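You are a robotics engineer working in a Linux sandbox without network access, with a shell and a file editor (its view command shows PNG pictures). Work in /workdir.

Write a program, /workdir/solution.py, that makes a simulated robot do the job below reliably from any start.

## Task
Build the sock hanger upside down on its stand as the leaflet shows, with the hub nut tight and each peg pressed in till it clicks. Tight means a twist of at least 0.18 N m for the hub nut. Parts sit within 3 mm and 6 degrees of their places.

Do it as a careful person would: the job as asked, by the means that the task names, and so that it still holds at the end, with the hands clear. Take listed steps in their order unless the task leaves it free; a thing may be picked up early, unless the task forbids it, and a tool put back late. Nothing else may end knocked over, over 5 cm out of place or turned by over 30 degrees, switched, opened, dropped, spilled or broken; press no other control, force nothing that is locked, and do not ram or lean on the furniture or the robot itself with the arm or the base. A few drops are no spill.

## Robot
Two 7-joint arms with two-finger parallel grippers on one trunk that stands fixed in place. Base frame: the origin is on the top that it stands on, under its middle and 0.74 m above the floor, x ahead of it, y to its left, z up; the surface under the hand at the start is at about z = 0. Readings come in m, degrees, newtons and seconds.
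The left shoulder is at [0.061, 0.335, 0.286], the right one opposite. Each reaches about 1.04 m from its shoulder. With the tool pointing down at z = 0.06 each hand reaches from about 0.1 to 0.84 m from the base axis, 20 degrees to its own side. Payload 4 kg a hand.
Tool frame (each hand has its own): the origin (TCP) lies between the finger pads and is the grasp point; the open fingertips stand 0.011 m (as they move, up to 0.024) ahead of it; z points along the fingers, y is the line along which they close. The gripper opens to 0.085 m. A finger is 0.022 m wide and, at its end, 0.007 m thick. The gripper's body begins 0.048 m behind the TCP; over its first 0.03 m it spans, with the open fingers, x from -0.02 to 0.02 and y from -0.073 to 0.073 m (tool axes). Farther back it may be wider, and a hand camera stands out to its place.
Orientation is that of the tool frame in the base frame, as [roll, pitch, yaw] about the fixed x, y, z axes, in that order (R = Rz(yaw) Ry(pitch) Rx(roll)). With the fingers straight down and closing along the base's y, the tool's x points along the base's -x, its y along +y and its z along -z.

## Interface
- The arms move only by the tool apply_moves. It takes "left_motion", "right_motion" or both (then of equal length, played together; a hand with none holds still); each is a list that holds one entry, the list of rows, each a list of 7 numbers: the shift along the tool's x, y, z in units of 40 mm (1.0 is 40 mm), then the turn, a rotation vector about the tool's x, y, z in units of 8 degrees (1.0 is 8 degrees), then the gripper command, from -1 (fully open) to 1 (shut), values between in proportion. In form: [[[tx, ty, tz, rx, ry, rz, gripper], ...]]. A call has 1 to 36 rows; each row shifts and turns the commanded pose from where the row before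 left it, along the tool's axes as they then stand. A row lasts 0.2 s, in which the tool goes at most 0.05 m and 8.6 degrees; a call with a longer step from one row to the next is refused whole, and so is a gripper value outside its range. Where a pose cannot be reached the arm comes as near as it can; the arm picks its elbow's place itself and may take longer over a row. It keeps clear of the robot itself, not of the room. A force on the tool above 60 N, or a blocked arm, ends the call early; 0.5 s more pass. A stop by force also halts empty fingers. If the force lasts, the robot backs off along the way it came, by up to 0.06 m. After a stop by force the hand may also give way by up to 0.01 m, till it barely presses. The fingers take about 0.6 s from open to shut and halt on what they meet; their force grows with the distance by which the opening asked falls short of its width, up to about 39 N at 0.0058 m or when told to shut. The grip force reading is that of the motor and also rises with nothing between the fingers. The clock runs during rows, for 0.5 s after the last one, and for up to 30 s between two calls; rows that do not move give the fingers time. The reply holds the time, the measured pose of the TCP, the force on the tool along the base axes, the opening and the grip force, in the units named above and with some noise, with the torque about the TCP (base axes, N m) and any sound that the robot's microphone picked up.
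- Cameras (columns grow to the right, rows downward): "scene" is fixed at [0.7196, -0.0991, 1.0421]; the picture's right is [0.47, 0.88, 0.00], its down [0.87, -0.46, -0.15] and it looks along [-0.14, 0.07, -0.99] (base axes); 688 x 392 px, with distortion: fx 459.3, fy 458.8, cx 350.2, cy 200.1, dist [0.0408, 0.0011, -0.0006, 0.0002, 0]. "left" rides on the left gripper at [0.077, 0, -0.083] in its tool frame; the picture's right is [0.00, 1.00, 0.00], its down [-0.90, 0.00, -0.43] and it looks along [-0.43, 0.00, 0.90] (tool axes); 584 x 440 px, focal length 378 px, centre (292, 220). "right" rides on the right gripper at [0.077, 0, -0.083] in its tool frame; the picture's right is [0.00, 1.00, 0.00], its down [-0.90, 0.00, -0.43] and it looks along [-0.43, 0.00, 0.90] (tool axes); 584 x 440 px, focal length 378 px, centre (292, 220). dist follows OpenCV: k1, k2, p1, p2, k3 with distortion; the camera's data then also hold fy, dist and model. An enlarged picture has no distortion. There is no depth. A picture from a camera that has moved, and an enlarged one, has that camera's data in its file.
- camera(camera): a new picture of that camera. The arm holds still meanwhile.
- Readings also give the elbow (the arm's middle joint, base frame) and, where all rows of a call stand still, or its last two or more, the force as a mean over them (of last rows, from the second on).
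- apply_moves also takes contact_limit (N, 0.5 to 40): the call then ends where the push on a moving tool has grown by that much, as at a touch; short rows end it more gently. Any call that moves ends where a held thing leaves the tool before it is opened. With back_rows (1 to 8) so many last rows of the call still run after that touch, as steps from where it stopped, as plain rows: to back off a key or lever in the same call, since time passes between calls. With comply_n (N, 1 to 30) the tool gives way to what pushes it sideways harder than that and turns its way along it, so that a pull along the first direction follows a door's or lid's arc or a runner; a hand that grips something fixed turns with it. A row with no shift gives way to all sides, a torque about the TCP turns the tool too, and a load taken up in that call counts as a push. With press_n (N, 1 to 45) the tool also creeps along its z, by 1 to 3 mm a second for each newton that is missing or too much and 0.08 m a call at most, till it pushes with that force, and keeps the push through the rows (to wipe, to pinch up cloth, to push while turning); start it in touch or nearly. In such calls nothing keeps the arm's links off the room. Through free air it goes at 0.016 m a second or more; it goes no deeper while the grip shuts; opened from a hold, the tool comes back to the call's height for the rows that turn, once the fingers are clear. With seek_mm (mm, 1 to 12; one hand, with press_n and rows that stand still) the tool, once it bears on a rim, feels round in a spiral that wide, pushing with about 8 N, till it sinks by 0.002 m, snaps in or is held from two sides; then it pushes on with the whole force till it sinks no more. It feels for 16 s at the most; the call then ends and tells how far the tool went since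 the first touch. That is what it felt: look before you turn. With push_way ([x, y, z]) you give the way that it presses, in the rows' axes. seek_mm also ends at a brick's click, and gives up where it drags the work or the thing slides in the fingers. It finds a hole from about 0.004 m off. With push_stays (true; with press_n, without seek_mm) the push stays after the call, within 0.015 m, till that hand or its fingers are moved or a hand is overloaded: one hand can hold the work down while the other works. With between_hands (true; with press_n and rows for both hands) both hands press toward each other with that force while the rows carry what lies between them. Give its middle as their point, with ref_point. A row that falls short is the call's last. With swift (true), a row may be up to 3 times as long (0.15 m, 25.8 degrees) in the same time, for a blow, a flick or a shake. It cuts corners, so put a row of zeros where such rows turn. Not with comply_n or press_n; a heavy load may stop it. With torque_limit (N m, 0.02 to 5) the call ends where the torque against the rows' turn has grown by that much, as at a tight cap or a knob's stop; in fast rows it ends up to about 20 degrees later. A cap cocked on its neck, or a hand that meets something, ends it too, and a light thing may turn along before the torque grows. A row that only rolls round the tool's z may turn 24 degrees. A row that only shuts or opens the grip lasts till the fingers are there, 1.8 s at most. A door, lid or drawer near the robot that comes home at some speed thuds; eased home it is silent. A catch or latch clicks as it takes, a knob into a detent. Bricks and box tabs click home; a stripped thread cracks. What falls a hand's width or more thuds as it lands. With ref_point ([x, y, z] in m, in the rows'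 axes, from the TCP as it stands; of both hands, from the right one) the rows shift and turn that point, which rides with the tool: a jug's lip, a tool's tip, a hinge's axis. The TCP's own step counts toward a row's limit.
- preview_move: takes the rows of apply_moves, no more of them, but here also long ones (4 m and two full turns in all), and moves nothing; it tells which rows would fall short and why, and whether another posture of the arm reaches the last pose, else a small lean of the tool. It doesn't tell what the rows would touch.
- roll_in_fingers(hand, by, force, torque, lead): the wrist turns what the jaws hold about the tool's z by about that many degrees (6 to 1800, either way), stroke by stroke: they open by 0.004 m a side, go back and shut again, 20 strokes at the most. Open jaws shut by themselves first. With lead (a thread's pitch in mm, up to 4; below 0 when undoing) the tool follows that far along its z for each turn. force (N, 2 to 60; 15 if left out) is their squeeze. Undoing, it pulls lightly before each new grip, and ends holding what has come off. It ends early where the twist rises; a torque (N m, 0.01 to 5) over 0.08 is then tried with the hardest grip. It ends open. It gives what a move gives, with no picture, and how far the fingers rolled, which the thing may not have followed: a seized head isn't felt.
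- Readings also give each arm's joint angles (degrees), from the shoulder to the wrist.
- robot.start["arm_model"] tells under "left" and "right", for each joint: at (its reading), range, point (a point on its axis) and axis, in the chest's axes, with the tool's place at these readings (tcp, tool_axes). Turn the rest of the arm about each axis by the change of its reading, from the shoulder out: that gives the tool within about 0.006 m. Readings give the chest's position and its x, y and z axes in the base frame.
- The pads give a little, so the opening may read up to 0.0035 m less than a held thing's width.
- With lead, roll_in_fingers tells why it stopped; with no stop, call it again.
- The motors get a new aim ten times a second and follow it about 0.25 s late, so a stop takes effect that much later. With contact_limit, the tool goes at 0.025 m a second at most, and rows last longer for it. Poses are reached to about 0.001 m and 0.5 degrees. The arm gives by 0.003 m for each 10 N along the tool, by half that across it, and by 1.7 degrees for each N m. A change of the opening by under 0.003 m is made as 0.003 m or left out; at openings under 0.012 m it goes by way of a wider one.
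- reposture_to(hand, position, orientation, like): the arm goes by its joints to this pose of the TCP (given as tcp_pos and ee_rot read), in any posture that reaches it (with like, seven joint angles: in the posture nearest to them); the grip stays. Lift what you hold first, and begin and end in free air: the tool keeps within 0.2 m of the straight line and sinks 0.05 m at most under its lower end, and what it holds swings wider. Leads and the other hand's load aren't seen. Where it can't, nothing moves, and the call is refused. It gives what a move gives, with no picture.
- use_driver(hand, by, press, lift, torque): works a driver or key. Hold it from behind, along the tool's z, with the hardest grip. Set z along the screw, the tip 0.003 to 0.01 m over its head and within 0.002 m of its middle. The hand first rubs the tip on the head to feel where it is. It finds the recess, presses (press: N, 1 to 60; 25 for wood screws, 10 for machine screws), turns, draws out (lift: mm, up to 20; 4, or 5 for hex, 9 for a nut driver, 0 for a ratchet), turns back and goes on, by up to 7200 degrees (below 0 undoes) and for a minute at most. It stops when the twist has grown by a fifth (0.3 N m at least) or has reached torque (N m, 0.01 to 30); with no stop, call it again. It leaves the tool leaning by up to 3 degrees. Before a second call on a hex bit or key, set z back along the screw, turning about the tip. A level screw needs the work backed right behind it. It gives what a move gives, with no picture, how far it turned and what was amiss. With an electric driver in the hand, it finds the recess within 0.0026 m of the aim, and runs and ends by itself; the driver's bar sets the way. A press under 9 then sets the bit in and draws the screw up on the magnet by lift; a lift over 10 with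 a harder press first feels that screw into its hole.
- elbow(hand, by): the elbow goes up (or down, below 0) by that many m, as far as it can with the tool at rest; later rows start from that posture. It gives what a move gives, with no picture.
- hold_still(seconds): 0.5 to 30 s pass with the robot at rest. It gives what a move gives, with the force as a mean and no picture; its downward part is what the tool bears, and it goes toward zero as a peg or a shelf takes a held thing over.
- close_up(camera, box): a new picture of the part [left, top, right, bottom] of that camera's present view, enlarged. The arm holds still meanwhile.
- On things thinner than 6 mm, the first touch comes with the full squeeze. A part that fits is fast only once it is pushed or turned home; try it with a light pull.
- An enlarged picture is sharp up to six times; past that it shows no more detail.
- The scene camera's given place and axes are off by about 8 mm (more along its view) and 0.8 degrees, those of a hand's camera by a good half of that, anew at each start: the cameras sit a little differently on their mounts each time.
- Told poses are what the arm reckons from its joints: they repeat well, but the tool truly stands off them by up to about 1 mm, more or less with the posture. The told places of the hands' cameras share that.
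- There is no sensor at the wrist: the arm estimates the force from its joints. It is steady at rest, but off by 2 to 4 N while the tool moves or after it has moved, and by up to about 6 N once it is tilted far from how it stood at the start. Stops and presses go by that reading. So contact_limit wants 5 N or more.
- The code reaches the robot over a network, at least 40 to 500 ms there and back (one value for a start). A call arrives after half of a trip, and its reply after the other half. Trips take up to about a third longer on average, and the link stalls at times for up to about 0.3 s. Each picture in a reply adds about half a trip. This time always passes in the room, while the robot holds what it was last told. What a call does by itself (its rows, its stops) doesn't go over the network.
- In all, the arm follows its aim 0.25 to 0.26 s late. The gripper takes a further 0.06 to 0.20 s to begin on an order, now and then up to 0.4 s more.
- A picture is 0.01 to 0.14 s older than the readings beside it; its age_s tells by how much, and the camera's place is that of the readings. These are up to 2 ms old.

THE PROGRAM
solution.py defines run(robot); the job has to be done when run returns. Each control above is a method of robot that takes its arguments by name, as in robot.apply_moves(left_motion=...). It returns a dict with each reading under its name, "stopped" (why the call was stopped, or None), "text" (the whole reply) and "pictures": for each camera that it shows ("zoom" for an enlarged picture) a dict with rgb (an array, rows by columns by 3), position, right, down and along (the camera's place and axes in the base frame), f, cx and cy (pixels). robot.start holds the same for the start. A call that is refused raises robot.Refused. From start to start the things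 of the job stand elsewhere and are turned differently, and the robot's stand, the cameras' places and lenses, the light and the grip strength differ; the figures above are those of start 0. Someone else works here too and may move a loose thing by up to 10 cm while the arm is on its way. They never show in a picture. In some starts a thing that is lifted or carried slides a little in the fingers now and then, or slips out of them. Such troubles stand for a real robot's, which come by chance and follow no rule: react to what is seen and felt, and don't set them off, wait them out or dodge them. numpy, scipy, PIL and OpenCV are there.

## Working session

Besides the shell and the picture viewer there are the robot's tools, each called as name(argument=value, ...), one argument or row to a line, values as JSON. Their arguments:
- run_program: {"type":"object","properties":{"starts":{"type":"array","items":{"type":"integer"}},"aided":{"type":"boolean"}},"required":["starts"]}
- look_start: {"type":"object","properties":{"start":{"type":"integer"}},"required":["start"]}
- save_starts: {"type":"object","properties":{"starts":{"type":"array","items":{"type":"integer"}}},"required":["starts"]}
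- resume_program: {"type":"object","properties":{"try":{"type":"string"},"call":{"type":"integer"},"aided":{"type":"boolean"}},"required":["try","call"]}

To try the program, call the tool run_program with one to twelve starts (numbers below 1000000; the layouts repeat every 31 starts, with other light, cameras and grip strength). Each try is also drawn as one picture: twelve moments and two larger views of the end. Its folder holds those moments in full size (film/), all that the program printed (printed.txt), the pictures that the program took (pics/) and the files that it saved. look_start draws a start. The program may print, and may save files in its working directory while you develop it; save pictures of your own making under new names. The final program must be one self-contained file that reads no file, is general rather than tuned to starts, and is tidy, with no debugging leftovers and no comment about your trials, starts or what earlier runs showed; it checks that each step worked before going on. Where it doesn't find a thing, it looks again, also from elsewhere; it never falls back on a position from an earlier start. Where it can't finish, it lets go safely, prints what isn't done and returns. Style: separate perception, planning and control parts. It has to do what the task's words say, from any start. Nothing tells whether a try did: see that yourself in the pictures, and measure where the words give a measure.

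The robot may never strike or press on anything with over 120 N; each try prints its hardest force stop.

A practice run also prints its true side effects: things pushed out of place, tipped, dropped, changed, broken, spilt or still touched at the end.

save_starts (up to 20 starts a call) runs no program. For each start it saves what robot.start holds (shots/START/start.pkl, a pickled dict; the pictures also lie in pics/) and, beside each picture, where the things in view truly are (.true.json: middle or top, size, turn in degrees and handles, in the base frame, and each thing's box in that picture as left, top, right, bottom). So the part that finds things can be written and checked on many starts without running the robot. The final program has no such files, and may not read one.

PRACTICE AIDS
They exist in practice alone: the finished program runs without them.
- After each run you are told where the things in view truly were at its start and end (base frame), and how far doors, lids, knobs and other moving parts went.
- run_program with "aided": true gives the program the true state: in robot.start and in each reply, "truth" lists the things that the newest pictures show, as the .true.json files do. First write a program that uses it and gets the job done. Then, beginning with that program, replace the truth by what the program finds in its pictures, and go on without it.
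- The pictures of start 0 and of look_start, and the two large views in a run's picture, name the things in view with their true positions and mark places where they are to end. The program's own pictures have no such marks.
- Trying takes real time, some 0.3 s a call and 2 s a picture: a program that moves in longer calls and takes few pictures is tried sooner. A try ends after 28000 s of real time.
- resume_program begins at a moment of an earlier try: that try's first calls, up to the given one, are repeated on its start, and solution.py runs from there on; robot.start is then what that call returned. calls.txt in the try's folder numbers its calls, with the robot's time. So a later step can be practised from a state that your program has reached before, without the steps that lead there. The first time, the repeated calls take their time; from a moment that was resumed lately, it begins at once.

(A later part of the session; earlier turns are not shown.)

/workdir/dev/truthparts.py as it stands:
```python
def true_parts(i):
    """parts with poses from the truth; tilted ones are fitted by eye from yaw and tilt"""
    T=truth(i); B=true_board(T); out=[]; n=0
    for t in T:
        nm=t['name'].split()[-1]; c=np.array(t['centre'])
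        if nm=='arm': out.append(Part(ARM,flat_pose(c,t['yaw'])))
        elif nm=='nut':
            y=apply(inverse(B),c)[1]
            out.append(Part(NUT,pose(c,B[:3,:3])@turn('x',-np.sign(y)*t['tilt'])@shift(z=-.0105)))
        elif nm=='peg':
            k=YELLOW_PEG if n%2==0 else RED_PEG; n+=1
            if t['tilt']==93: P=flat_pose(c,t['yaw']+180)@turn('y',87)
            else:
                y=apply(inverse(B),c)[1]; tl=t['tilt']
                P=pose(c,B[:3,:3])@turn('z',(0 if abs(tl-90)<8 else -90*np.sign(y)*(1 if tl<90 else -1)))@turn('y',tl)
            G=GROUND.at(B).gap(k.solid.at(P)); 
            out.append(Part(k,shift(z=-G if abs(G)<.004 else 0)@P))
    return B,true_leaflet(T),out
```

```bash
cd /workdir; cat dev/wrap.py dev/build.sh dev/tr dev/ts dev/rp.py; cat dev/fake.py; ls runs
```

```text
# ---------------- development wrapper ----------------
import pickle as _pk, time as _tm, traceback as _tb, io as _io
_plain_run = run
class _D: depth=0; n=0; t=0.0; out=None; job=None; states=None; hook=None
def _log(s):
    if _D.out: _D.out.write('%3d %6.1f %s%s\n'%(_D.n,_D.t,' '*_D.depth,s)); _D.out.flush()
def _fmt(x):
    if isinstance(x,np.ndarray) and x.shape==(4,4):
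        return '<%.1f %.1f %.1f y%.1f t%.0f>'%(*(x[:3,3]*1000),yaw_of(x[:3,0] if abs(x[2,2])>.5 else x[:3,2]),min(angle_between(x[:3,2],UP),angle_between(x[:3,2],-UP)))
    if isinstance(x,np.ndarray): return str(np.round(x,3).tolist()) if x.size<8 else '[..]'
    if isinstance(x,Part): return '%s%s s%.2f'%(x.kind.name,_fmt(x.pose),x.score)
    if isinstance(x,Load): return 'Load(%s %s w%.0f)'%(x.kind.name,np.round(untwist(x.in_hand)*[1e3,1e3,1e3,1,1,1],1).tolist(),x.width*1000)
    if isinstance(x,Grasp): return 'Grasp(%s o%.0f w%.0f c%.1f)'%(_fmt(x.tool),x.opening*1000,x.load.width*1000,x.cost)
    if isinstance(x,Kind): return x.name
    if isinstance(x,Hand): return x.side
    if isinstance(x,(float,np.floating)): return '%.4g'%x
    if isinstance(x,(tuple,list)): return '('+', '.join(filter(None,map(_fmt,x)))+')' if len(x)<14 else '(%d)'%len(x)
    if isinstance(x,(str,int,bool,np.bool_)) or x is None: return str(x)
    return ''
def _trace(f,name,enter=True):
    def g(*a,**k):
        if enter: _log('%s %s'%(name,_fmt(a))); _D.depth+=1
        try: r=f(*a,**k)
        except Exception as e:
            if enter: _D.depth-=1
            raise
        if enter: _D.depth-=1
        if r is not None or not enter: _log('%s -> %s'%(name,_fmt(r)))
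        if _D.hook: _D.hook(name,a,k,r)
        return r
    return g
for _n in 'find_the_bench calibrate clear_the_stand turn_hub_to_its_stop fit search inspect pick approach drag put_aside hand_over line_up lay_arm check_the_arms start_nut screw nut_on_stud tighten_nut straighten press_peg peg_height check_the_hanger look_at park'.split():
    if hasattr(Job,_n): setattr(Job,_n,_trace(getattr(Job,_n),_n,_n not in('peg_height','park','look_at')) if _n not in('park','look_at') else getattr(Job,_n))
for _n in 'feel press shut_on turn_against'.split(): setattr(Hand,_n,_trace(getattr(Hand,_n),_n,False))
def _outer(f,name):
    def g(*a,**k):
        busy=getattr(_D,'busy',False); _D.busy=True
        try: return f(*a,**k) if busy else _trace(f,name,False)(*a,**k)
        finally: _D.busy=busy
    return g
for _n in 'find_board find_leaflet calibrate find_parts locate fit_load fit_pose plan_grasp plan_drag plan_put_aside plan_handover'.split(): globals()[_n]=_outer(globals()[_n],_n)
_print=print
def print(*a): _print('[%d %.0fs]'%(_D.n,_D.t),*a); _log('PRINT '+' '.join(map(str,a)))
def _pack(r):
    r=dict(r); r['pictures']={c:dict(p,rgb=cv2.imencode('.png',p['rgb'])[1]) for c,p in r.get('pictures',{}).items()}; return r
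class _Recorder:
    def __init__(s,robot,folder='.'):
        s.robot,s.start,s.Refused=robot,robot.start,robot.Refused; s.f=open(folder+'/calls.pkl','wb'); _pk.dump((0,'start',{},_pack(robot.start)),s.f)
    def __getattr__(s,name):
        def call(**k):
            _D.n+=1
            try: r=getattr(s.robot,name)(**k)
            except s.Refused as e: _log('REFUSED %s %s'%(name,e)); _pk.dump((_D.n,name,k,str(e)),s.f); raise
            dt=r.get('t',_D.t)-_D.t; _D.t+=dt; _pk.dump((_D.n,name,k,_pack(r)),s.f); s.f.flush()
            side=k.get('hand') or ('left' if 'left_motion' in k else 'right' if 'right_motion' in k else None)
            opts=' '.join('%s=%s'%(a,_fmt(b)) for a,b in k.items() if 'motion' not in a and a!='hand')
            if side:
                T=pose(r[side+'_tcp_pos'],Rotation.from_euler('xyz',r[side+'_ee_rot'],degrees=True).as_matrix())
                extra=' '.join('%s=%s'%(a,b) for a,b in r.items() if b and not a.startswith(('left','right','chest')) and a not in('t','text','pictures','truth'))
                _log('# %s %s%s %s +%.1fs %s g%.1f F%s q2=%.0f q7=%.0f ez%.2f %s'%(side[0].upper(),name.replace('apply_moves','mv'),len(k.get(side+'_motion',[[]])[0]) or '',opts,dt,_fmt(T),r[side+'_finger_gap']*1000,np.round(r[side+'_ft_force']).astype(int).tolist(),r[side+'_joint angles'][1],r[side+'_joint angles'][6],r[side+'_elbow'][2],extra))
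            else: _log('# %s %s'%(name,opts))
            return r
        return call
def _state(job):
    part=lambda p:(p.kind.name,p.pose,p.score); b=job.bench
    return dict(n=_D.n,bench=(b.board,b.leaflet,b.hub,[part(p) for p in b.loose],{(k[0].name,k[1]):part(p) for k,p in b.fitted.items()}),
        hands=[(h.correction,h.aim,h.opening,job.boards.get(h)) for h in job.hands],tight=job.nut_tight)
def _restore(job,st):
    K={k.name:k for k in KINDS}; part=lambda p:Part(K[p[0]],p[1],p[2]); b=st['bench']
    job.bench=Bench(b[0],b[1],b[2],[part(p) for p in b[3]],{(K[k[0]],k[1]):part(p) for k,p in b[4].items()})
    for h,(c,a,o,bd) in zip(job.hands,st['hands']): h.correction,h.aim,h.opening=c,a,o; job.boards[h]=bd
    job.nut_tight=st['tight']
_persist=Job.persist
def _persist_logged(self,step,*a,**k):
    _D.job=self
    if self.bench and _D.states and not any(h.load for h in self.hands): _pk.dump(_state(self),_D.states); _D.states.flush(); _log('STATE saved')
    return _persist(self,step,*a,**k)
Job.persist=_persist_logged
def _stream(path):
    with open(path,'rb') as f:
        while True:
            try: yield _pk.load(f)
            except EOFError: return
def _unpack(r):
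    r=dict(r); r['pictures']={c:dict(p,rgb=cv2.imdecode(p['rgb'],-1)) for c,p in r.get('pictures',{}).items()}; return r
RESUME=None
def run(robot,folder='.'):
    _D.out=open(folder+'/trace.txt','w'); _D.states=open(folder+'/states.pkl','wb'); _D.n=0; _D.t=robot.start['t']; _D.depth=0
    rec=_Recorder(robot,folder); c0=_tm.process_time()
    try:
        if RESUME:
            st,start=_pk.loads(RESUME); now=robot.start; rec.start=_unpack(start); job=Job(rec); job.link.readings.update(now); _D.n=st['n']; _restore(job,st)
            try: _rest(job)
            except Unfinished as e: print('Stopped',e)
            job.let_go()
        else: _plain_run(rec)
    except Exception: _log(_tb.format_exc()); _print(_tb.format_exc()[-900:])
    _print('calls %d, t %.0f, cpu %.0f'%(_D.n,_D.t,_tm.process_time()-c0))
def _rest(self):
    if not any(k[0] is ARM for k in self.bench.fitted):
        self.persist(self.clear_the_stand, attempts=14); self.persist(self.turn_hub_to_its_stop)
    if (NUT,0) not in self.bench.fitted: self.fit_all(ARM, recheck=True); self.fit_all(NUT)
    if not self.nut_tight: self.persist(self.tighten_nut)
    for kind in PEG_HOLES: self.fit_all(kind)
    self.persist(self.check_the_hanger)
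#!/bin/bash
# dev build: source + logging wrapper + optional extra from stdin args
cd /workdir; cat src/*.py dev/wrap.py "$@" > solution.py; python -c "import ast;ast.parse(open('/workdir/solution.py').read())"
#!/bin/bash
d=$(ls -d /workdir/runs/$1* | head -1)
awk -v a=$2 -v b=$3 '$1>=a && $1<=b' $d/trace.txt | grep -v 'STATE\|!! call' | sed 's/F\[0, 0, 0\] //; s/contact_limit/cl/; s/camera=//; s/  */ /g; s/ peg</</g' | cut -c1-${4:-170}
#!/bin/bash
/workdir/dev/tr $1 $2 $3 400 | grep -v 'close_up\|# camera\|plan_grasp -> None\|approach (\| pick (' | sed 's/q2=[-0-9]* q7=[-0-9]* ez[.0-9]*//; s/stopped=stopped in row [0-9]* ([a-z]* hand)://; s/the force on the tool changed by as much as was asked.*/TOUCH/; s/push_way=([^)]*)//; s/^ *\([0-9]*\) [0-9.]* /\1 /; s/ +[0-9.]*s / /; s/  */ /g' | cut -c1-${4:-140}
"""helpers to look at a recorded try"""
import core
from core import *
exec(compile(open('/workdir/dev/wrap.py').read(),'wrap','exec'),core.__dict__) if os.environ.get('WRAP') else None
def rdir(d): return glob.glob('/workdir/runs/'+d+'*')[0] if not os.path.isdir('/workdir/runs/'+d) else '/workdir/runs/'+d
def stream(path):
    with open(path,'rb') as f:
        while True:
            try: yield pickle.load(f)
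            except EOFError: return
def unpack(r):
    r=dict(r); r['pictures']={c:dict(p,rgb=cv2.imdecode(p['rgb'],-1)) for c,p in r.get('pictures',{}).items()}; return r
def calls(d): return {c[0]:c for c in stream(rdir(d)+'/calls.pkl')}
def states(d): return list(stream(rdir(d)+'/states.pkl'))
def pics(d,ns,out='/workdir/pics/m.png',cols=3,scale=.8):
    C=calls(d); ims=[]
    for n in ns:
        for c,p in unpack(C[n][3])['pictures'].items():
            im=p['rgb'][:,:,::-1].copy(); cv2.putText(im,'%d %s'%(n,c),(4,16),0,.6,(255,0,255),2); ims.append(im)
    mont(ims,out,cols,scale)
class Done(BaseException): pass
class Replay:
    """feeds the recorded replies back"""
    class Refused(Exception): pass
    def __init__(s,d,until=10**6):
        s.C=calls(d); s.start=unpack(s.C[0][3]); s.n=0; s.until=until
    def __getattr__(s,name):
        def call(**k):
            s.n+=1
            if s.n>s.until or s.n not in s.C: raise Done
            n,nm,kk,r=s.C[s.n]
            if nm!=name: print('diverged at',n,nm,name); raise Done
            if isinstance(r,str): raise s.Refused(r)
            return unpack(r)
        return call
if __name__=='__main__': pics(sys.argv[1],[int(a) for a in sys.argv[2:]],cols=3 if len(sys.argv)>6 else 2)
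"""A crude kinematic stand-in for the robot, to shake out coding errors offline."""
from core import *
exec(open('/workdir/dev/truthparts.py').read())
RGB={ARM:(50,150,140),NUT:(235,228,215),YELLOW_PEG:(225,190,60),RED_PEG:(185,60,50)}
LIGHT=unit([0.3,0.5,1.0])
def render(pic,size,items):
    w,h=size; C=pose(pic['position'],np.column_stack([pic[k] for k in('right','down','along')]))
    out=np.zeros((h,w,3),np.float32); out[:]=(190,195,175); depth=np.full((h,w),9.,np.float32)
    v=View(dict(pic,rgb=np.zeros((h,w,3),np.uint8)))
    xs,ys=np.meshgrid(np.arange(w),np.arange(h))
    K=np.array([[v.focal[0],0,v.centre[0]],[0,v.focal[1],v.centre[1]],[0,0,1]])
    n=cv2.undistortPoints(np.dstack([xs,ys]).reshape(-1,1,2).astype(np.float32),K,v.dist).reshape(h,w,2) if v.dist.any() else (np.dstack([xs,ys])-v.centre)/v.focal
    rays=(np.dstack([n,np.ones((h,w))])@C[:3,:3].T).astype(np.float32); eye=C[:3,3]
    for solid,col,bores in items:
        for cs,pl in zip(solid.corners,solid.planes):
            loc=apply(inverse(C),cs)
            if loc[:,2].max()<0.02: continue
            u=v.pixels(loc)
            if loc[:,2].min()<0.02: x0,y0,x1,y1=0,0,w,h
            else: x0,y0=np.clip(u.min(0)-2,0,[w,h]).astype(int); x1,y1=np.clip(u.max(0)+3,0,[w,h]).astype(int)
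            if x1<=x0 or y1<=y0: continue
            pl=np.unique(pl.round(7),axis=0).astype(np.float32)
            r=rays[y0:y1,x0:x1]; s=r@pl[:,:3].T; hh=(pl[:,:3]@eye+pl[:,3]).astype(np.float32)
            t=-hh/np.where(abs(s)<1e-9,1e-9,s)
            te=np.where(s<0,t,-9); k=te.argmax(2); te=te.max(2); tl=np.where(s>=0,t,9).min(2)
            m=(te<tl)&(te>0.01)&(te<depth[y0:y1,x0:x1])
            sh=(0.55+0.45*np.clip(pl[:,:3]@LIGHT,-.2,1))[k[m]]
            if bores is not None:
                P=eye+r[m]*te[m][:,None]
                sh=sh*np.where((np.linalg.norm(P[:,None]-bores,axis=2)<.00355).any(1),.3,1)
            out[y0:y1,x0:x1][m]=sh[:,None]*col; depth[y0:y1,x0:x1][m]=te[m]
    return cv2.GaussianBlur(out,(0,0),.7).clip(0,255).astype(np.uint8)
class H: pass
class Fake:
    class Refused(Exception): pass
    def __init__(s,i,trouble=None):
        s.start=shot(i); s.B,s.L,s.parts=true_parts(i); s.hub=s.B@HUB_ON_BOARD; s.t=0; s.n=0; s.h={}; s.first=True
        s.trouble=trouble or (lambda s:None); s.seated={}; s.pics=0; s.c0=time.process_time(); s.cpu=0
        for side in('left','right'):
            h=s.h[side]=H(); h.tool=tool_of(s.start,side); h.gap=.085; h.part=None; h.reach=Reach(s.start,side); h.q7=s.start[side+'_joint angles'][6]; h.force=np.zeros(3); h.stud=False
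    def enter(s): d=time.process_time()-s.c0; s.t+=d; s.cpu+=d; s.n+=1; s.trouble(s)
    def reply(s,stopped=None,**kw):
        r=dict(t=s.t,stopped=stopped,text='',pictures={},heard=None); r.update(kw)
        for n,h in s.h.items():
            r[n+'_tcp_pos']=h.tool[:3,3].round(4).tolist(); r[n+'_ee_rot']=Rotation.from_matrix(h.tool[:3,:3]).as_euler('xyz',degrees=True).round(1).tolist()
            r[n+'_finger_gap']=h.gap; r[n+'_ft_force']=h.force.tolist(); r[n+'_wrist_torque']=[0,0,0]; r[n+'_joint angles']=[0,30,0,80,0,70,h.q7]; r[n+'_elbow']=h.reach.joints_at(h.tool)[0].tolist(); r[n+'_finger_force']=0
        s.c0=time.process_time(); return {k:r[k] for k in('stopped','text','pictures')} if r['pictures'] else r
    def items(s):
        it=[(BOARD.solid.some(slice(1)).at(s.B),(150,104,62),None),(BOARD.solid.some(slice(1,None)).at(s.B),(205,150,92),None),(HUB.solid.at(s.hub),(225,220,210),None),(EASEL.at(s.L),(220,220,205),None)]
        it+=[(p.kind.shape.solid.at(p.pose),RGB[p.kind],apply(p.pose,[(x*MM,0,.006) for x in(PIN_HOLE,MIDDLE_HOLE,OUTER_HOLE)]) if p.kind is ARM else None) for p in s.parts]
        return it+[(gripper(h.gap).some(FINGERS).at(h.tool),(25,25,25),None) for h in s.h.values()]
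    def pic(s,cam):
        p=dict(s.start['pictures'][cam])
        if cam!='scene':
            C=s.h[cam].tool@CAMERA_ON_TOOL; p.update(position=C[:3,3],right=C[:3,0],down=C[:3,1],along=C[:3,2])
        return p
    def camera(s,camera):
        s.enter(); p=s.pic(camera); s.t+=.4; s.pics+=1
        if camera=='scene' and s.first: s.first=False
        else: p['rgb']=render(p,p['rgb'].shape[1::-1],s.items())
        return s.reply(pictures={camera:p})
    def close_up(s,camera,box):
        s.enter(); p=s.pic(camera); k=584/(box[2]-box[0]); s.t+=.4; s.pics+=1
        p.update(f=p['f']*k,cx=(p['cx']-box[0])*k,cy=(p['cy']-box[1])*k); p.pop('fy',None)
        p['rgb']=render(p,(584,int((box[3]-box[1])*k)),s.items())
        return s.reply(pictures={'zoom':p})
    def seat_near(s,p):
        for i in range(p.kind.count):
            S=seat_on(s.hub,p.kind,i)
            if spacing_on_plan(S,p.pose)<.002 and abs(S[2,3]-p.pose[2,3])<.03 and angle_between(S[:3,2],p.pose[:3,2])<6: return S
    def blocked(s,h):
        p=h.part
        if p:
            S=s.seat_near(p)
            if S is not None: return p.pose[2,3]<S[2,3]+{ARM:0,NUT:.007}.get(p.kind,.004)-1e-4 and p not in s.seated
            return Solid.union([GROUND.at(s.B),STAND.at(s.B)]).gap(p.solid())<-3e-4
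        return Solid.union([GROUND.at(s.B)]+[q.solid() for q in s.parts]).near(h.tool[:3,3],.08).gap(gripper(h.gap).some(slice(2)).at(h.tool))<-2e-4
    def go(s,h,T):
        h.q7+=wrap(h.reach.roll(T)-h.reach.roll(h.tool))
        if h.part: h.part.pose=T@inverse(h.tool)@h.part.pose
        if h.stud or h.part in s.seated and h.part.kind is NUT:
            D=s.hub@turn('z',wrap(yaw_of(T[:3,0])-yaw_of(h.tool[:3,0])))@inverse(s.hub); s.hub=D@s.hub
            for p in s.seated:
                if p is not h.part: p.pose=D@p.pose
        h.tool=T
    def audit(s,side,h):
        o=[x for n,x in s.h.items() if n!=side][0]
        body=gripper(h.gap).at(h.tool)
        obs={'ground':GROUND.at(s.B),'walls':Solid(WALLS).at(s.B),'easel':EASEL.at(s.L),'hand':gripper(o.gap).at(o.tool)}
        obs.update({'%s%d'%(p.kind.name,i):p.solid() for i,p in enumerate(s.parts) if p is not h.part and distance(p.pose,h.tool)<.2})
        for n,ob in obs.items():
            g=ob.gap(body)
            if g<-.0025: print('   !! call %d %s gripper hits %s by %.0f mm'%(s.n,side,n,-g*1000))
            if h.part and o.part is not h.part and ob.gap(h.part.solid())<-.003 and s.seat_near(h.part) is None: print('   !! call %d %s load hits %s'%(s.n,side,n))
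        if abs(h.q7)>180: print('   !! call %d %s q7 %.0f'%(s.n,side,h.q7))
        if h.reach.strain(h.tool)>=1: print('   !! call %d %s strain'%(s.n,side))
    def settle(s,p):
        S=s.seat_near(p)
        if p in s.seated: return
        if S is not None and p.pose[2,3]-S[2,3]<.01:
            if p.kind is ARM: p.pose=S; s.seated[p]=1
            return
        lv=p.level_frame(); p.pose=flat_pose([*lv[:2,3],.04],yaw_of(lv[:3,0]))@p.kind.lies[0]
        for _ in range(6): p.pose=shift(z=-GROUND.at(s.B).gap(p.solid()))@p.pose
    def grip(s,h,want):
        if want>h.gap+.001:
            p,h.part,h.stud,h.gap=h.part,None,False,want
            if p and not any(o.part is p for o in s.h.values()): s.settle(p)
        elif not h.part and not h.stud and want<h.gap-.001:
            pts=apply(h.tool,[(x,y,fingertip(h.gap)-d) for x in(-.008,0,.008) for d in(.001,.008) for y in np.linspace(-h.gap/2,h.gap/2,41)])
            ys=np.tile(np.linspace(-h.gap/2,h.gap/2,41),6)
            for p in s.parts:
                ins=p.solid().ranges(pts).min(0)<.0003
                if ins.any() and np.ptp(ys[ins])>want:
                    h.part=p; h.gap=np.ptp(ys[ins])
                    if p.kind is not NUT and not any(o.part is p for o in s.h.values() if o is not h) and p not in s.seated:
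                        d=h.tool[:3,1]@p.pose[:3,:3]; k=abs(d).argmax(); a=p.pose[:3,k]*np.sign(d[k]); c=p.pose[:3,3].copy()
                        p.pose=pose(c)@twist([0,0,0,*(unit(np.cross(a,h.tool[:3,1]))*angle_between(a,h.tool[:3,1]))])@pose(-c)@p.pose
                        h.gap={ARM:(.121,.02,.012)}.get(p.kind,(.015,.012,.067))[k]; p.pose=pose(h.tool[:3,1]*((h.tool-p.pose)[:3,3]@h.tool[:3,1]))@p.pose; return
                    if p not in s.seated and not any(o.part is p for o in s.h.values() if o is not h): p.pose=pose(-h.tool[:3,1]*(ys[ins].min()+ys[ins].max())/2)@p.pose
                    return
            if want<.008 and distance(h.tool,s.hub@shift(z=.036))<.006: h.stud=True; h.gap=.008
            else: h.gap=want
    def apply_moves(s,left_motion=None,right_motion=None,contact_limit=None,press_n=None,torque_limit=None,push_way=None,seek_mm=None):
        s.enter(); side='left' if left_motion else 'right'; rows=(left_motion or right_motion)[0]; h=s.h[side]; s.t+=.7
        assert 1<=len(rows)<=36; json.dumps(rows)
        for r in rows:
            assert np.linalg.norm(r[:3])*.04<=.05 and np.linalg.norm(r[3:6])*8<=8.6 and -1<=r[6]<=1,r
            six=np.array(r[:6])*([.04]*3+[8]*3); T0=h.tool; s.t+=max(.2,np.linalg.norm(six[:3])/.025 if contact_limit else 0)
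            s.grip(h,(1-r[6])/2*.085)
            k=int(np.linalg.norm(six[:3])/.0005)+1 if contact_limit else 1
            for j in range(1,k+1):
                if torque_limit and six[5] and (h.stud and wrap(yaw_of(s.hub[:3,0])-yaw_of(s.B[:3,0])-45,90)<-4.5 or h.part in s.seated and torque_limit>.2): return s.reply('twist')
                before=h.tool; s.go(h,T0@twist(six*j/k))
                if contact_limit==20:
                    for p in s.parts:
                        if p.solid().gap(gripper(0).at(before))<.001 and p not in s.seated: p.pose=pose((h.tool-before)[:3,3]*[1,1,0])@p.pose
                elif contact_limit and s.blocked(h): return s.reply('contact')
            if contact_limit!=20: s.audit(side,h)
        if press_n and h.part and s.seat_near(h.part) is not None:
            S=s.seat_near(h.part); s.go(h,pose((S-h.part.pose)[:3,3])@h.tool); s.seated[h.part]=1; s.t+=3
            return s.reply(heard='snap')
        return s.reply()
    def roll_in_fingers(s,hand,by,torque,lead):
        s.enter(); h=s.h[hand]; s.t+=40; nut=[p for p in s.parts if p.kind is NUT][0]; S=s.seat_near(nut); h.part=None; h.gap=.036
        if S is None: s.settle(nut); return s.reply()
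        s.seated[nut]=1; nut.pose=shift(z=max(nut.pose[2,3]-.0025-S[2,3],0))@S
        return s.reply('the twist at the wrist rose' if distance(nut.pose,S)<1e-5 else None)
    def reposture_to(s,hand,position,orientation,like):
        s.enter(); h=s.h[hand]; s.go(h,pose(position,Rotation.from_euler('xyz',orientation,degrees=True).as_matrix())); h.q7=h.reach.roll(h.tool); s.t+=5; return s.reply()
    def elbow(s,hand,by): s.enter(); return s.reply()
    def hold_still(s,seconds): s.enter(); s.t+=seconds; return s.reply()
def trouble(seed):
    rng=np.random.default_rng(seed)
    def f(s):
        for h in s.h.values():
            if h.part and h.part not in s.seated and sum(o.part is h.part for o in s.h.values())==1:
                u=rng.random()
                if u<.02: p=h.part; h.part=None; h.gap=0; p.pose=shift(x=.01,z=.05)@p.pose; s.settle(p); print('   ** call %d dropped %s'%(s.n,p.kind.name))
                elif u<.06: h.part.pose=h.tool@shift(z=.02)@twist([rng.normal()*.003,0,.002,0,rng.normal()*8,0])@shift(z=-.02)@inverse(h.tool)@h.part.pose; print('   ** call %d slid'%s.n)
        if rng.random()<.01:
            c=[p for p in s.parts if p not in s.seated and not any(h.part is p for h in s.h.values())]
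            if c:
                p=min(c,key=lambda p:min(distance(p.pose,h.tool) for h in s.h.values()))
                for _ in range(30):
                    Q=pose(heading(rng.uniform(0,360))*rng.uniform(.03,.1))@p.pose
                    if beyond_board(Q[:3,3],s.B)<-.03 and Solid.union([STAND.at(s.B),Solid(RAILS).at(s.B)]+[q.solid() for q in s.parts if q is not p]).gap(p.kind.solid.at(Q))>.004:
                        p.pose=Q; s.settle(p); print('   ** call %d moved %s'%(s.n,p.kind.name)); break
    return f
if __name__=='__main__':
    import core; exec(compile(open('/workdir/dev/wrap.py').read(),'wrap','exec'),core.__dict__); run=core.run; print=core.print
    for a in sys.argv[1:]:
        i=int(a.rstrip('t')); F=Fake(i,trouble(i) if a.endswith('t') else None); print('==== start',a)
        os.makedirs('/workdir/runs/fake'+a,exist_ok=True); run(F,'/workdir/runs/fake'+a); print('calls',F.n,'t %.0f'%F.t,'cpu %.0f'%F.cpu,'pics',F.pics,'seated',len(F.seated))
002_start1
003_start1
004_start0
005_start3
006_start0
006_start4
006_start8
007_start3
008_start3
009_start3
010_start0
010_start1
010_start11
010_start3
010_start5
010_start9
011_start1
011_start11
011_start3
011_start5
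fake0
fake1
fake11
fake3
fake5
fake7
fake9
```

```bash
cd /workdir; for s in 1 3 5 11; do echo "== $s"; grep -n "press_peg (\|feel ->\|press_n\|peg_height\|PRINT" runs/011_start$s/trace.txt | awk '/press_peg \(/{p=1} p' | sed 's/^[0-9]*://; s/  */ /g; s/push_way=([^)]*)//; s/q2=.*ez[.0-9]*//' | cut -c1-230 | head -24; done
```

```text
== 1
238 520.0 press_peg (right, 0, <458.5 37.7 145.2 y-46.0 t1>, 0)
240 522.9 feel -> 0.00558
241 540.2 # R mv5 press_n=34  seek_mm=4 +17.3s <458.9 34.5 147.9 y-45.0 t2> g12.2 F[-4, 8, 8]  the right tool went since the first touch=[0.0001, -0.0037, -0.0019]
243 541.0 peg_height -> None
247 544.4 press_peg (right, 0, <456.7 34.1 139.6 y-43.7 t4>, 1)
251 549.4 feel -> 0.01324
252 555.1 # R mv5 press_n=38  seek_mm=4 +5.7s <459.0 31.4 144.1 y-43.3 t4> g12.2 F[0, -3, 3]  stopped=stopped in row 5 (right hand): it sank and bears again, or is held from two sides; the commanded pose is now the measured one th
255 557.2 peg_height -> -0.0003566
255 557.2 PRINT Fitted yellow peg 1 of 4.
264 573.6 feel -> 0.0001888
266 576.4 PRINT Trying again: the yellow peg needs another grip.
268 584.0 feel -> 0.01233
280 603.4 feel -> 0.001007
284 609.2 PRINT Trying again: the yellow peg has slid too far to be passed over.
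286 614.9 feel -> 0.01234
294 625.0 feel -> 0.0001227
308 640.5 feel -> 0.000459
315 653.3 feel -> 4.476e-05
321 662.1 press_peg (left, 1, <458.5 -59.7 143.8 y-134.3 t0>, 0)
324 666.1 feel -> 0.00584
325 678.7 # L mv5 press_n=34  seek_mm=4 +12.6s <464.7 -63.3 143.6 y-134.6 t1> g12.2 F[-2, 0, 2]  stopped=stopped in row 5 (left hand): it sank and bears again, or is held from two sides; the commanded pose is now the measured one 
328 680.8 peg_height -> 0.0007549
328 680.8 PRINT Fitted yellow peg 2 of 4.
334 689.6 feel -> 0.00092
== 3
211 498.8 press_peg (left, 0, <456.2 39.4 144.2 y-43.7 t1>, 0)
214 503.5 feel -> 0.005593
215 520.9 # L mv5 press_n=34  seek_mm=4 +17.4s <456.6 37.8 145.9 y-42.0 t2> g12.0 F[-8, 4, 6]  the left tool went since the first touch=[0.0002, -0.0013, -0.0033]
217 521.9 peg_height -> 0.002713
220 524.9 press_peg (left, 0, <455.9 39.3 142.2 y-44.0 t1>, 1)
223 529.6 feel -> 0.008153
224 547.0 # L mv5 press_n=38  seek_mm=4 +17.4s <456.1 38.8 145.8 y-43.5 t1> g12.0 F[0, -2, 7]  the left tool went since the first touch=[0.0001, -0.0003, -0.0036]
226 548.1 peg_height -> 0.003836
229 551.0 press_peg (left, 0, <455.1 39.9 141.4 y-43.8 t1>, 2)
232 555.7 feel -> 0.006718
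233 573.2 # L mv5 press_n=42  seek_mm=4 +17.5s <454.5 39.1 144.1 y-41.9 t1> g12.0 F[-5, 6, 6]  the left tool went since the first touch=[-0.0004, -0.0004, -0.0035]
236 575.2 peg_height -> 0.007479
238 578.4 PRINT Trying again: the yellow peg does not go onto its seat.
240 584.5 feel -> 0.01072
246 594.2 PRINT Trying again: the yellow peg is not where it was seen.
257 614.9 feel -> -5.786e-05
263 628.2 feel -> -0.0001861
269 638.3 press_peg (right, 0, <455.9 40.8 147.1 y136.3 t2>, 0)
272 643.1 feel -> 0.00643
273 650.2 # R mv5 press_n=34  seek_mm=4 +7.1s <455.4 40.3 115.6 y136.1 t4> g12.0 F[-2, -1, 2]  stopped=stopped in row 5 (right hand): it sank and bears again, or is held from two sides; the commanded pose is now the measured one t
276 652.9 peg_height -> 0.001593
276 652.9 PRINT Fitted yellow peg 1 of 4.
287 672.3 feel -> -0.0002781
293 686.3 feel -> -0.0008977
== 5
205 426.6 press_peg (right, 0, <458.1 38.3 145.6 y-45.8 t1>, 0)
208 430.1 feel -> 0.006945
209 446.6 # R mv5 press_n=34  seek_mm=4 +16.5s <461.4 41.2 146.2 y-45.3 t1> g11.9 F[0, 1, 0]  stopped=stopped in row 5 (right hand): it sank and bears again, or is held from two sides; the commanded pose is now the measured one th
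212 448.7 peg_height -> 0.000183
212 448.7 PRINT Fitted yellow peg 1 of 4.
221 459.2 feel -> -8.899e-05
227 471.1 feel -> -9.599e-05
233 479.9 press_peg (left, 1, <456.0 -56.2 151.4 y-135.3 t2>, 0)
236 483.5 feel -> 0.0006648
237 487.2 # L mv5 press_n=34  seek_mm=4 +3.7s <457.2 -56.6 144.8 y-135.1 t2> g11.9 F[-2, 1, 3]  stopped=stopped in row 5 (left hand): it sank and bears again, or is held from two sides; the commanded pose is now the measured one t
240 489.5 peg_height -> 0.0009392
240 489.5 PRINT Fitted yellow peg 2 of 4.
249 504.8 feel -> 0.0002292
255 513.5 feel -> -0.001109
261 524.0 PRINT Trying again: the yellow peg has slid in the fingers.
264 530.1 feel -> 0.01752
273 544.1 PRINT Trying again: the yellow peg has moved.
281 557.1 feel -> -0.0004431
288 568.8 feel -> -7.76e-05
294 577.9 press_peg (right, 2, <551.7 -59.4 146.4 y134.3 t1>, 0)
297 581.2 feel -> 0.006696
298 593.2 # R mv5 press_n=34  seek_mm=4 +12.0s <555.7 -55.1 147.4 y134.2 t2> g11.9 F[-1, -1, -1]  stopped=stopped in row 5 (right hand): it sank and bears again, or is held from two sides; the commanded pose is now the measured on
301 595.1 peg_height -> 0.001196
301 595.1 PRINT Fitted yellow peg 3 of 4.
== 11
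200 473.5 press_peg (right, 0, <454.5 38.7 145.8 y-44.7 t1>, 0)
203 477.5 feel -> 0.007527
204 494.8 # R mv5 press_n=34  seek_mm=4 +17.3s <457.4 39.8 150.1 y-44.0 t1> g12.1 F[-5, 1, 5]  the right tool went since the first touch=[0.0022, 0.0013, -0.0019]
206 495.7 peg_height -> None
210 499.2 press_peg (right, 0, <453.4 40.0 146.1 y-45.4 t1>, 1)
212 502.2 feel -> 0.00547
213 514.0 # R mv5 press_n=38  seek_mm=4 +11.8s <459.7 33.9 150.3 y-45.3 t2> g12.1 F[-3, 2, 7]  the right tool went since the first touch=[0.0051, -0.0066, -0.0014]
216 515.8 peg_height -> None
219 518.2 press_peg (right, 0, <452.7 39.4 145.8 y-45.1 t1>, 2)
222 522.1 feel -> 0.009801
223 537.9 # R mv5 press_n=42  seek_mm=4 +15.8s <458.1 44.0 146.5 y-45.3 t1> g12.1 F[-1, -2, 1]  stopped=stopped in row 5 (right hand): it sank and bears again, or is held from two sides; the commanded pose is now the measured one 
224 537.9 peg_height -> None
225 539.4 PRINT Trying again: the yellow peg does not go onto its seat.
227 544.7 feel -> 0.01141
232 548.5 PRINT Trying again: the yellow peg is not where it was seen.
240 562.6 feel -> -0.0005644
246 573.8 feel -> -0.0009119
252 583.5 press_peg (left, 0, <450.6 33.7 142.3 y-39.2 t1>, 0)
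255 587.5 feel -> 0.01096
256 604.9 # L mv5 press_n=34  seek_mm=4 +17.4s <451.0 33.7 153.2 y-39.1 t1> g12.1 F[2, 0, 8]  the left tool went since the first touch=[-0.0001, 0.0001, 0.0]
259 606.7 peg_height -> 0.01205
262 609.1 press_peg (left, 0, <450.7 33.1 142.4 y-39.2 t1>, 1)
265 613.2 feel -> 0.01079
266 630.5 # L mv5 press_n=38  seek_mm=4 +17.3s <450.7 32.9 153.1 y-39.0 t1> g12.1 F[2, 1, 8]  the left tool went since the first touch=[0.0002, 0.0, 0.0]
```

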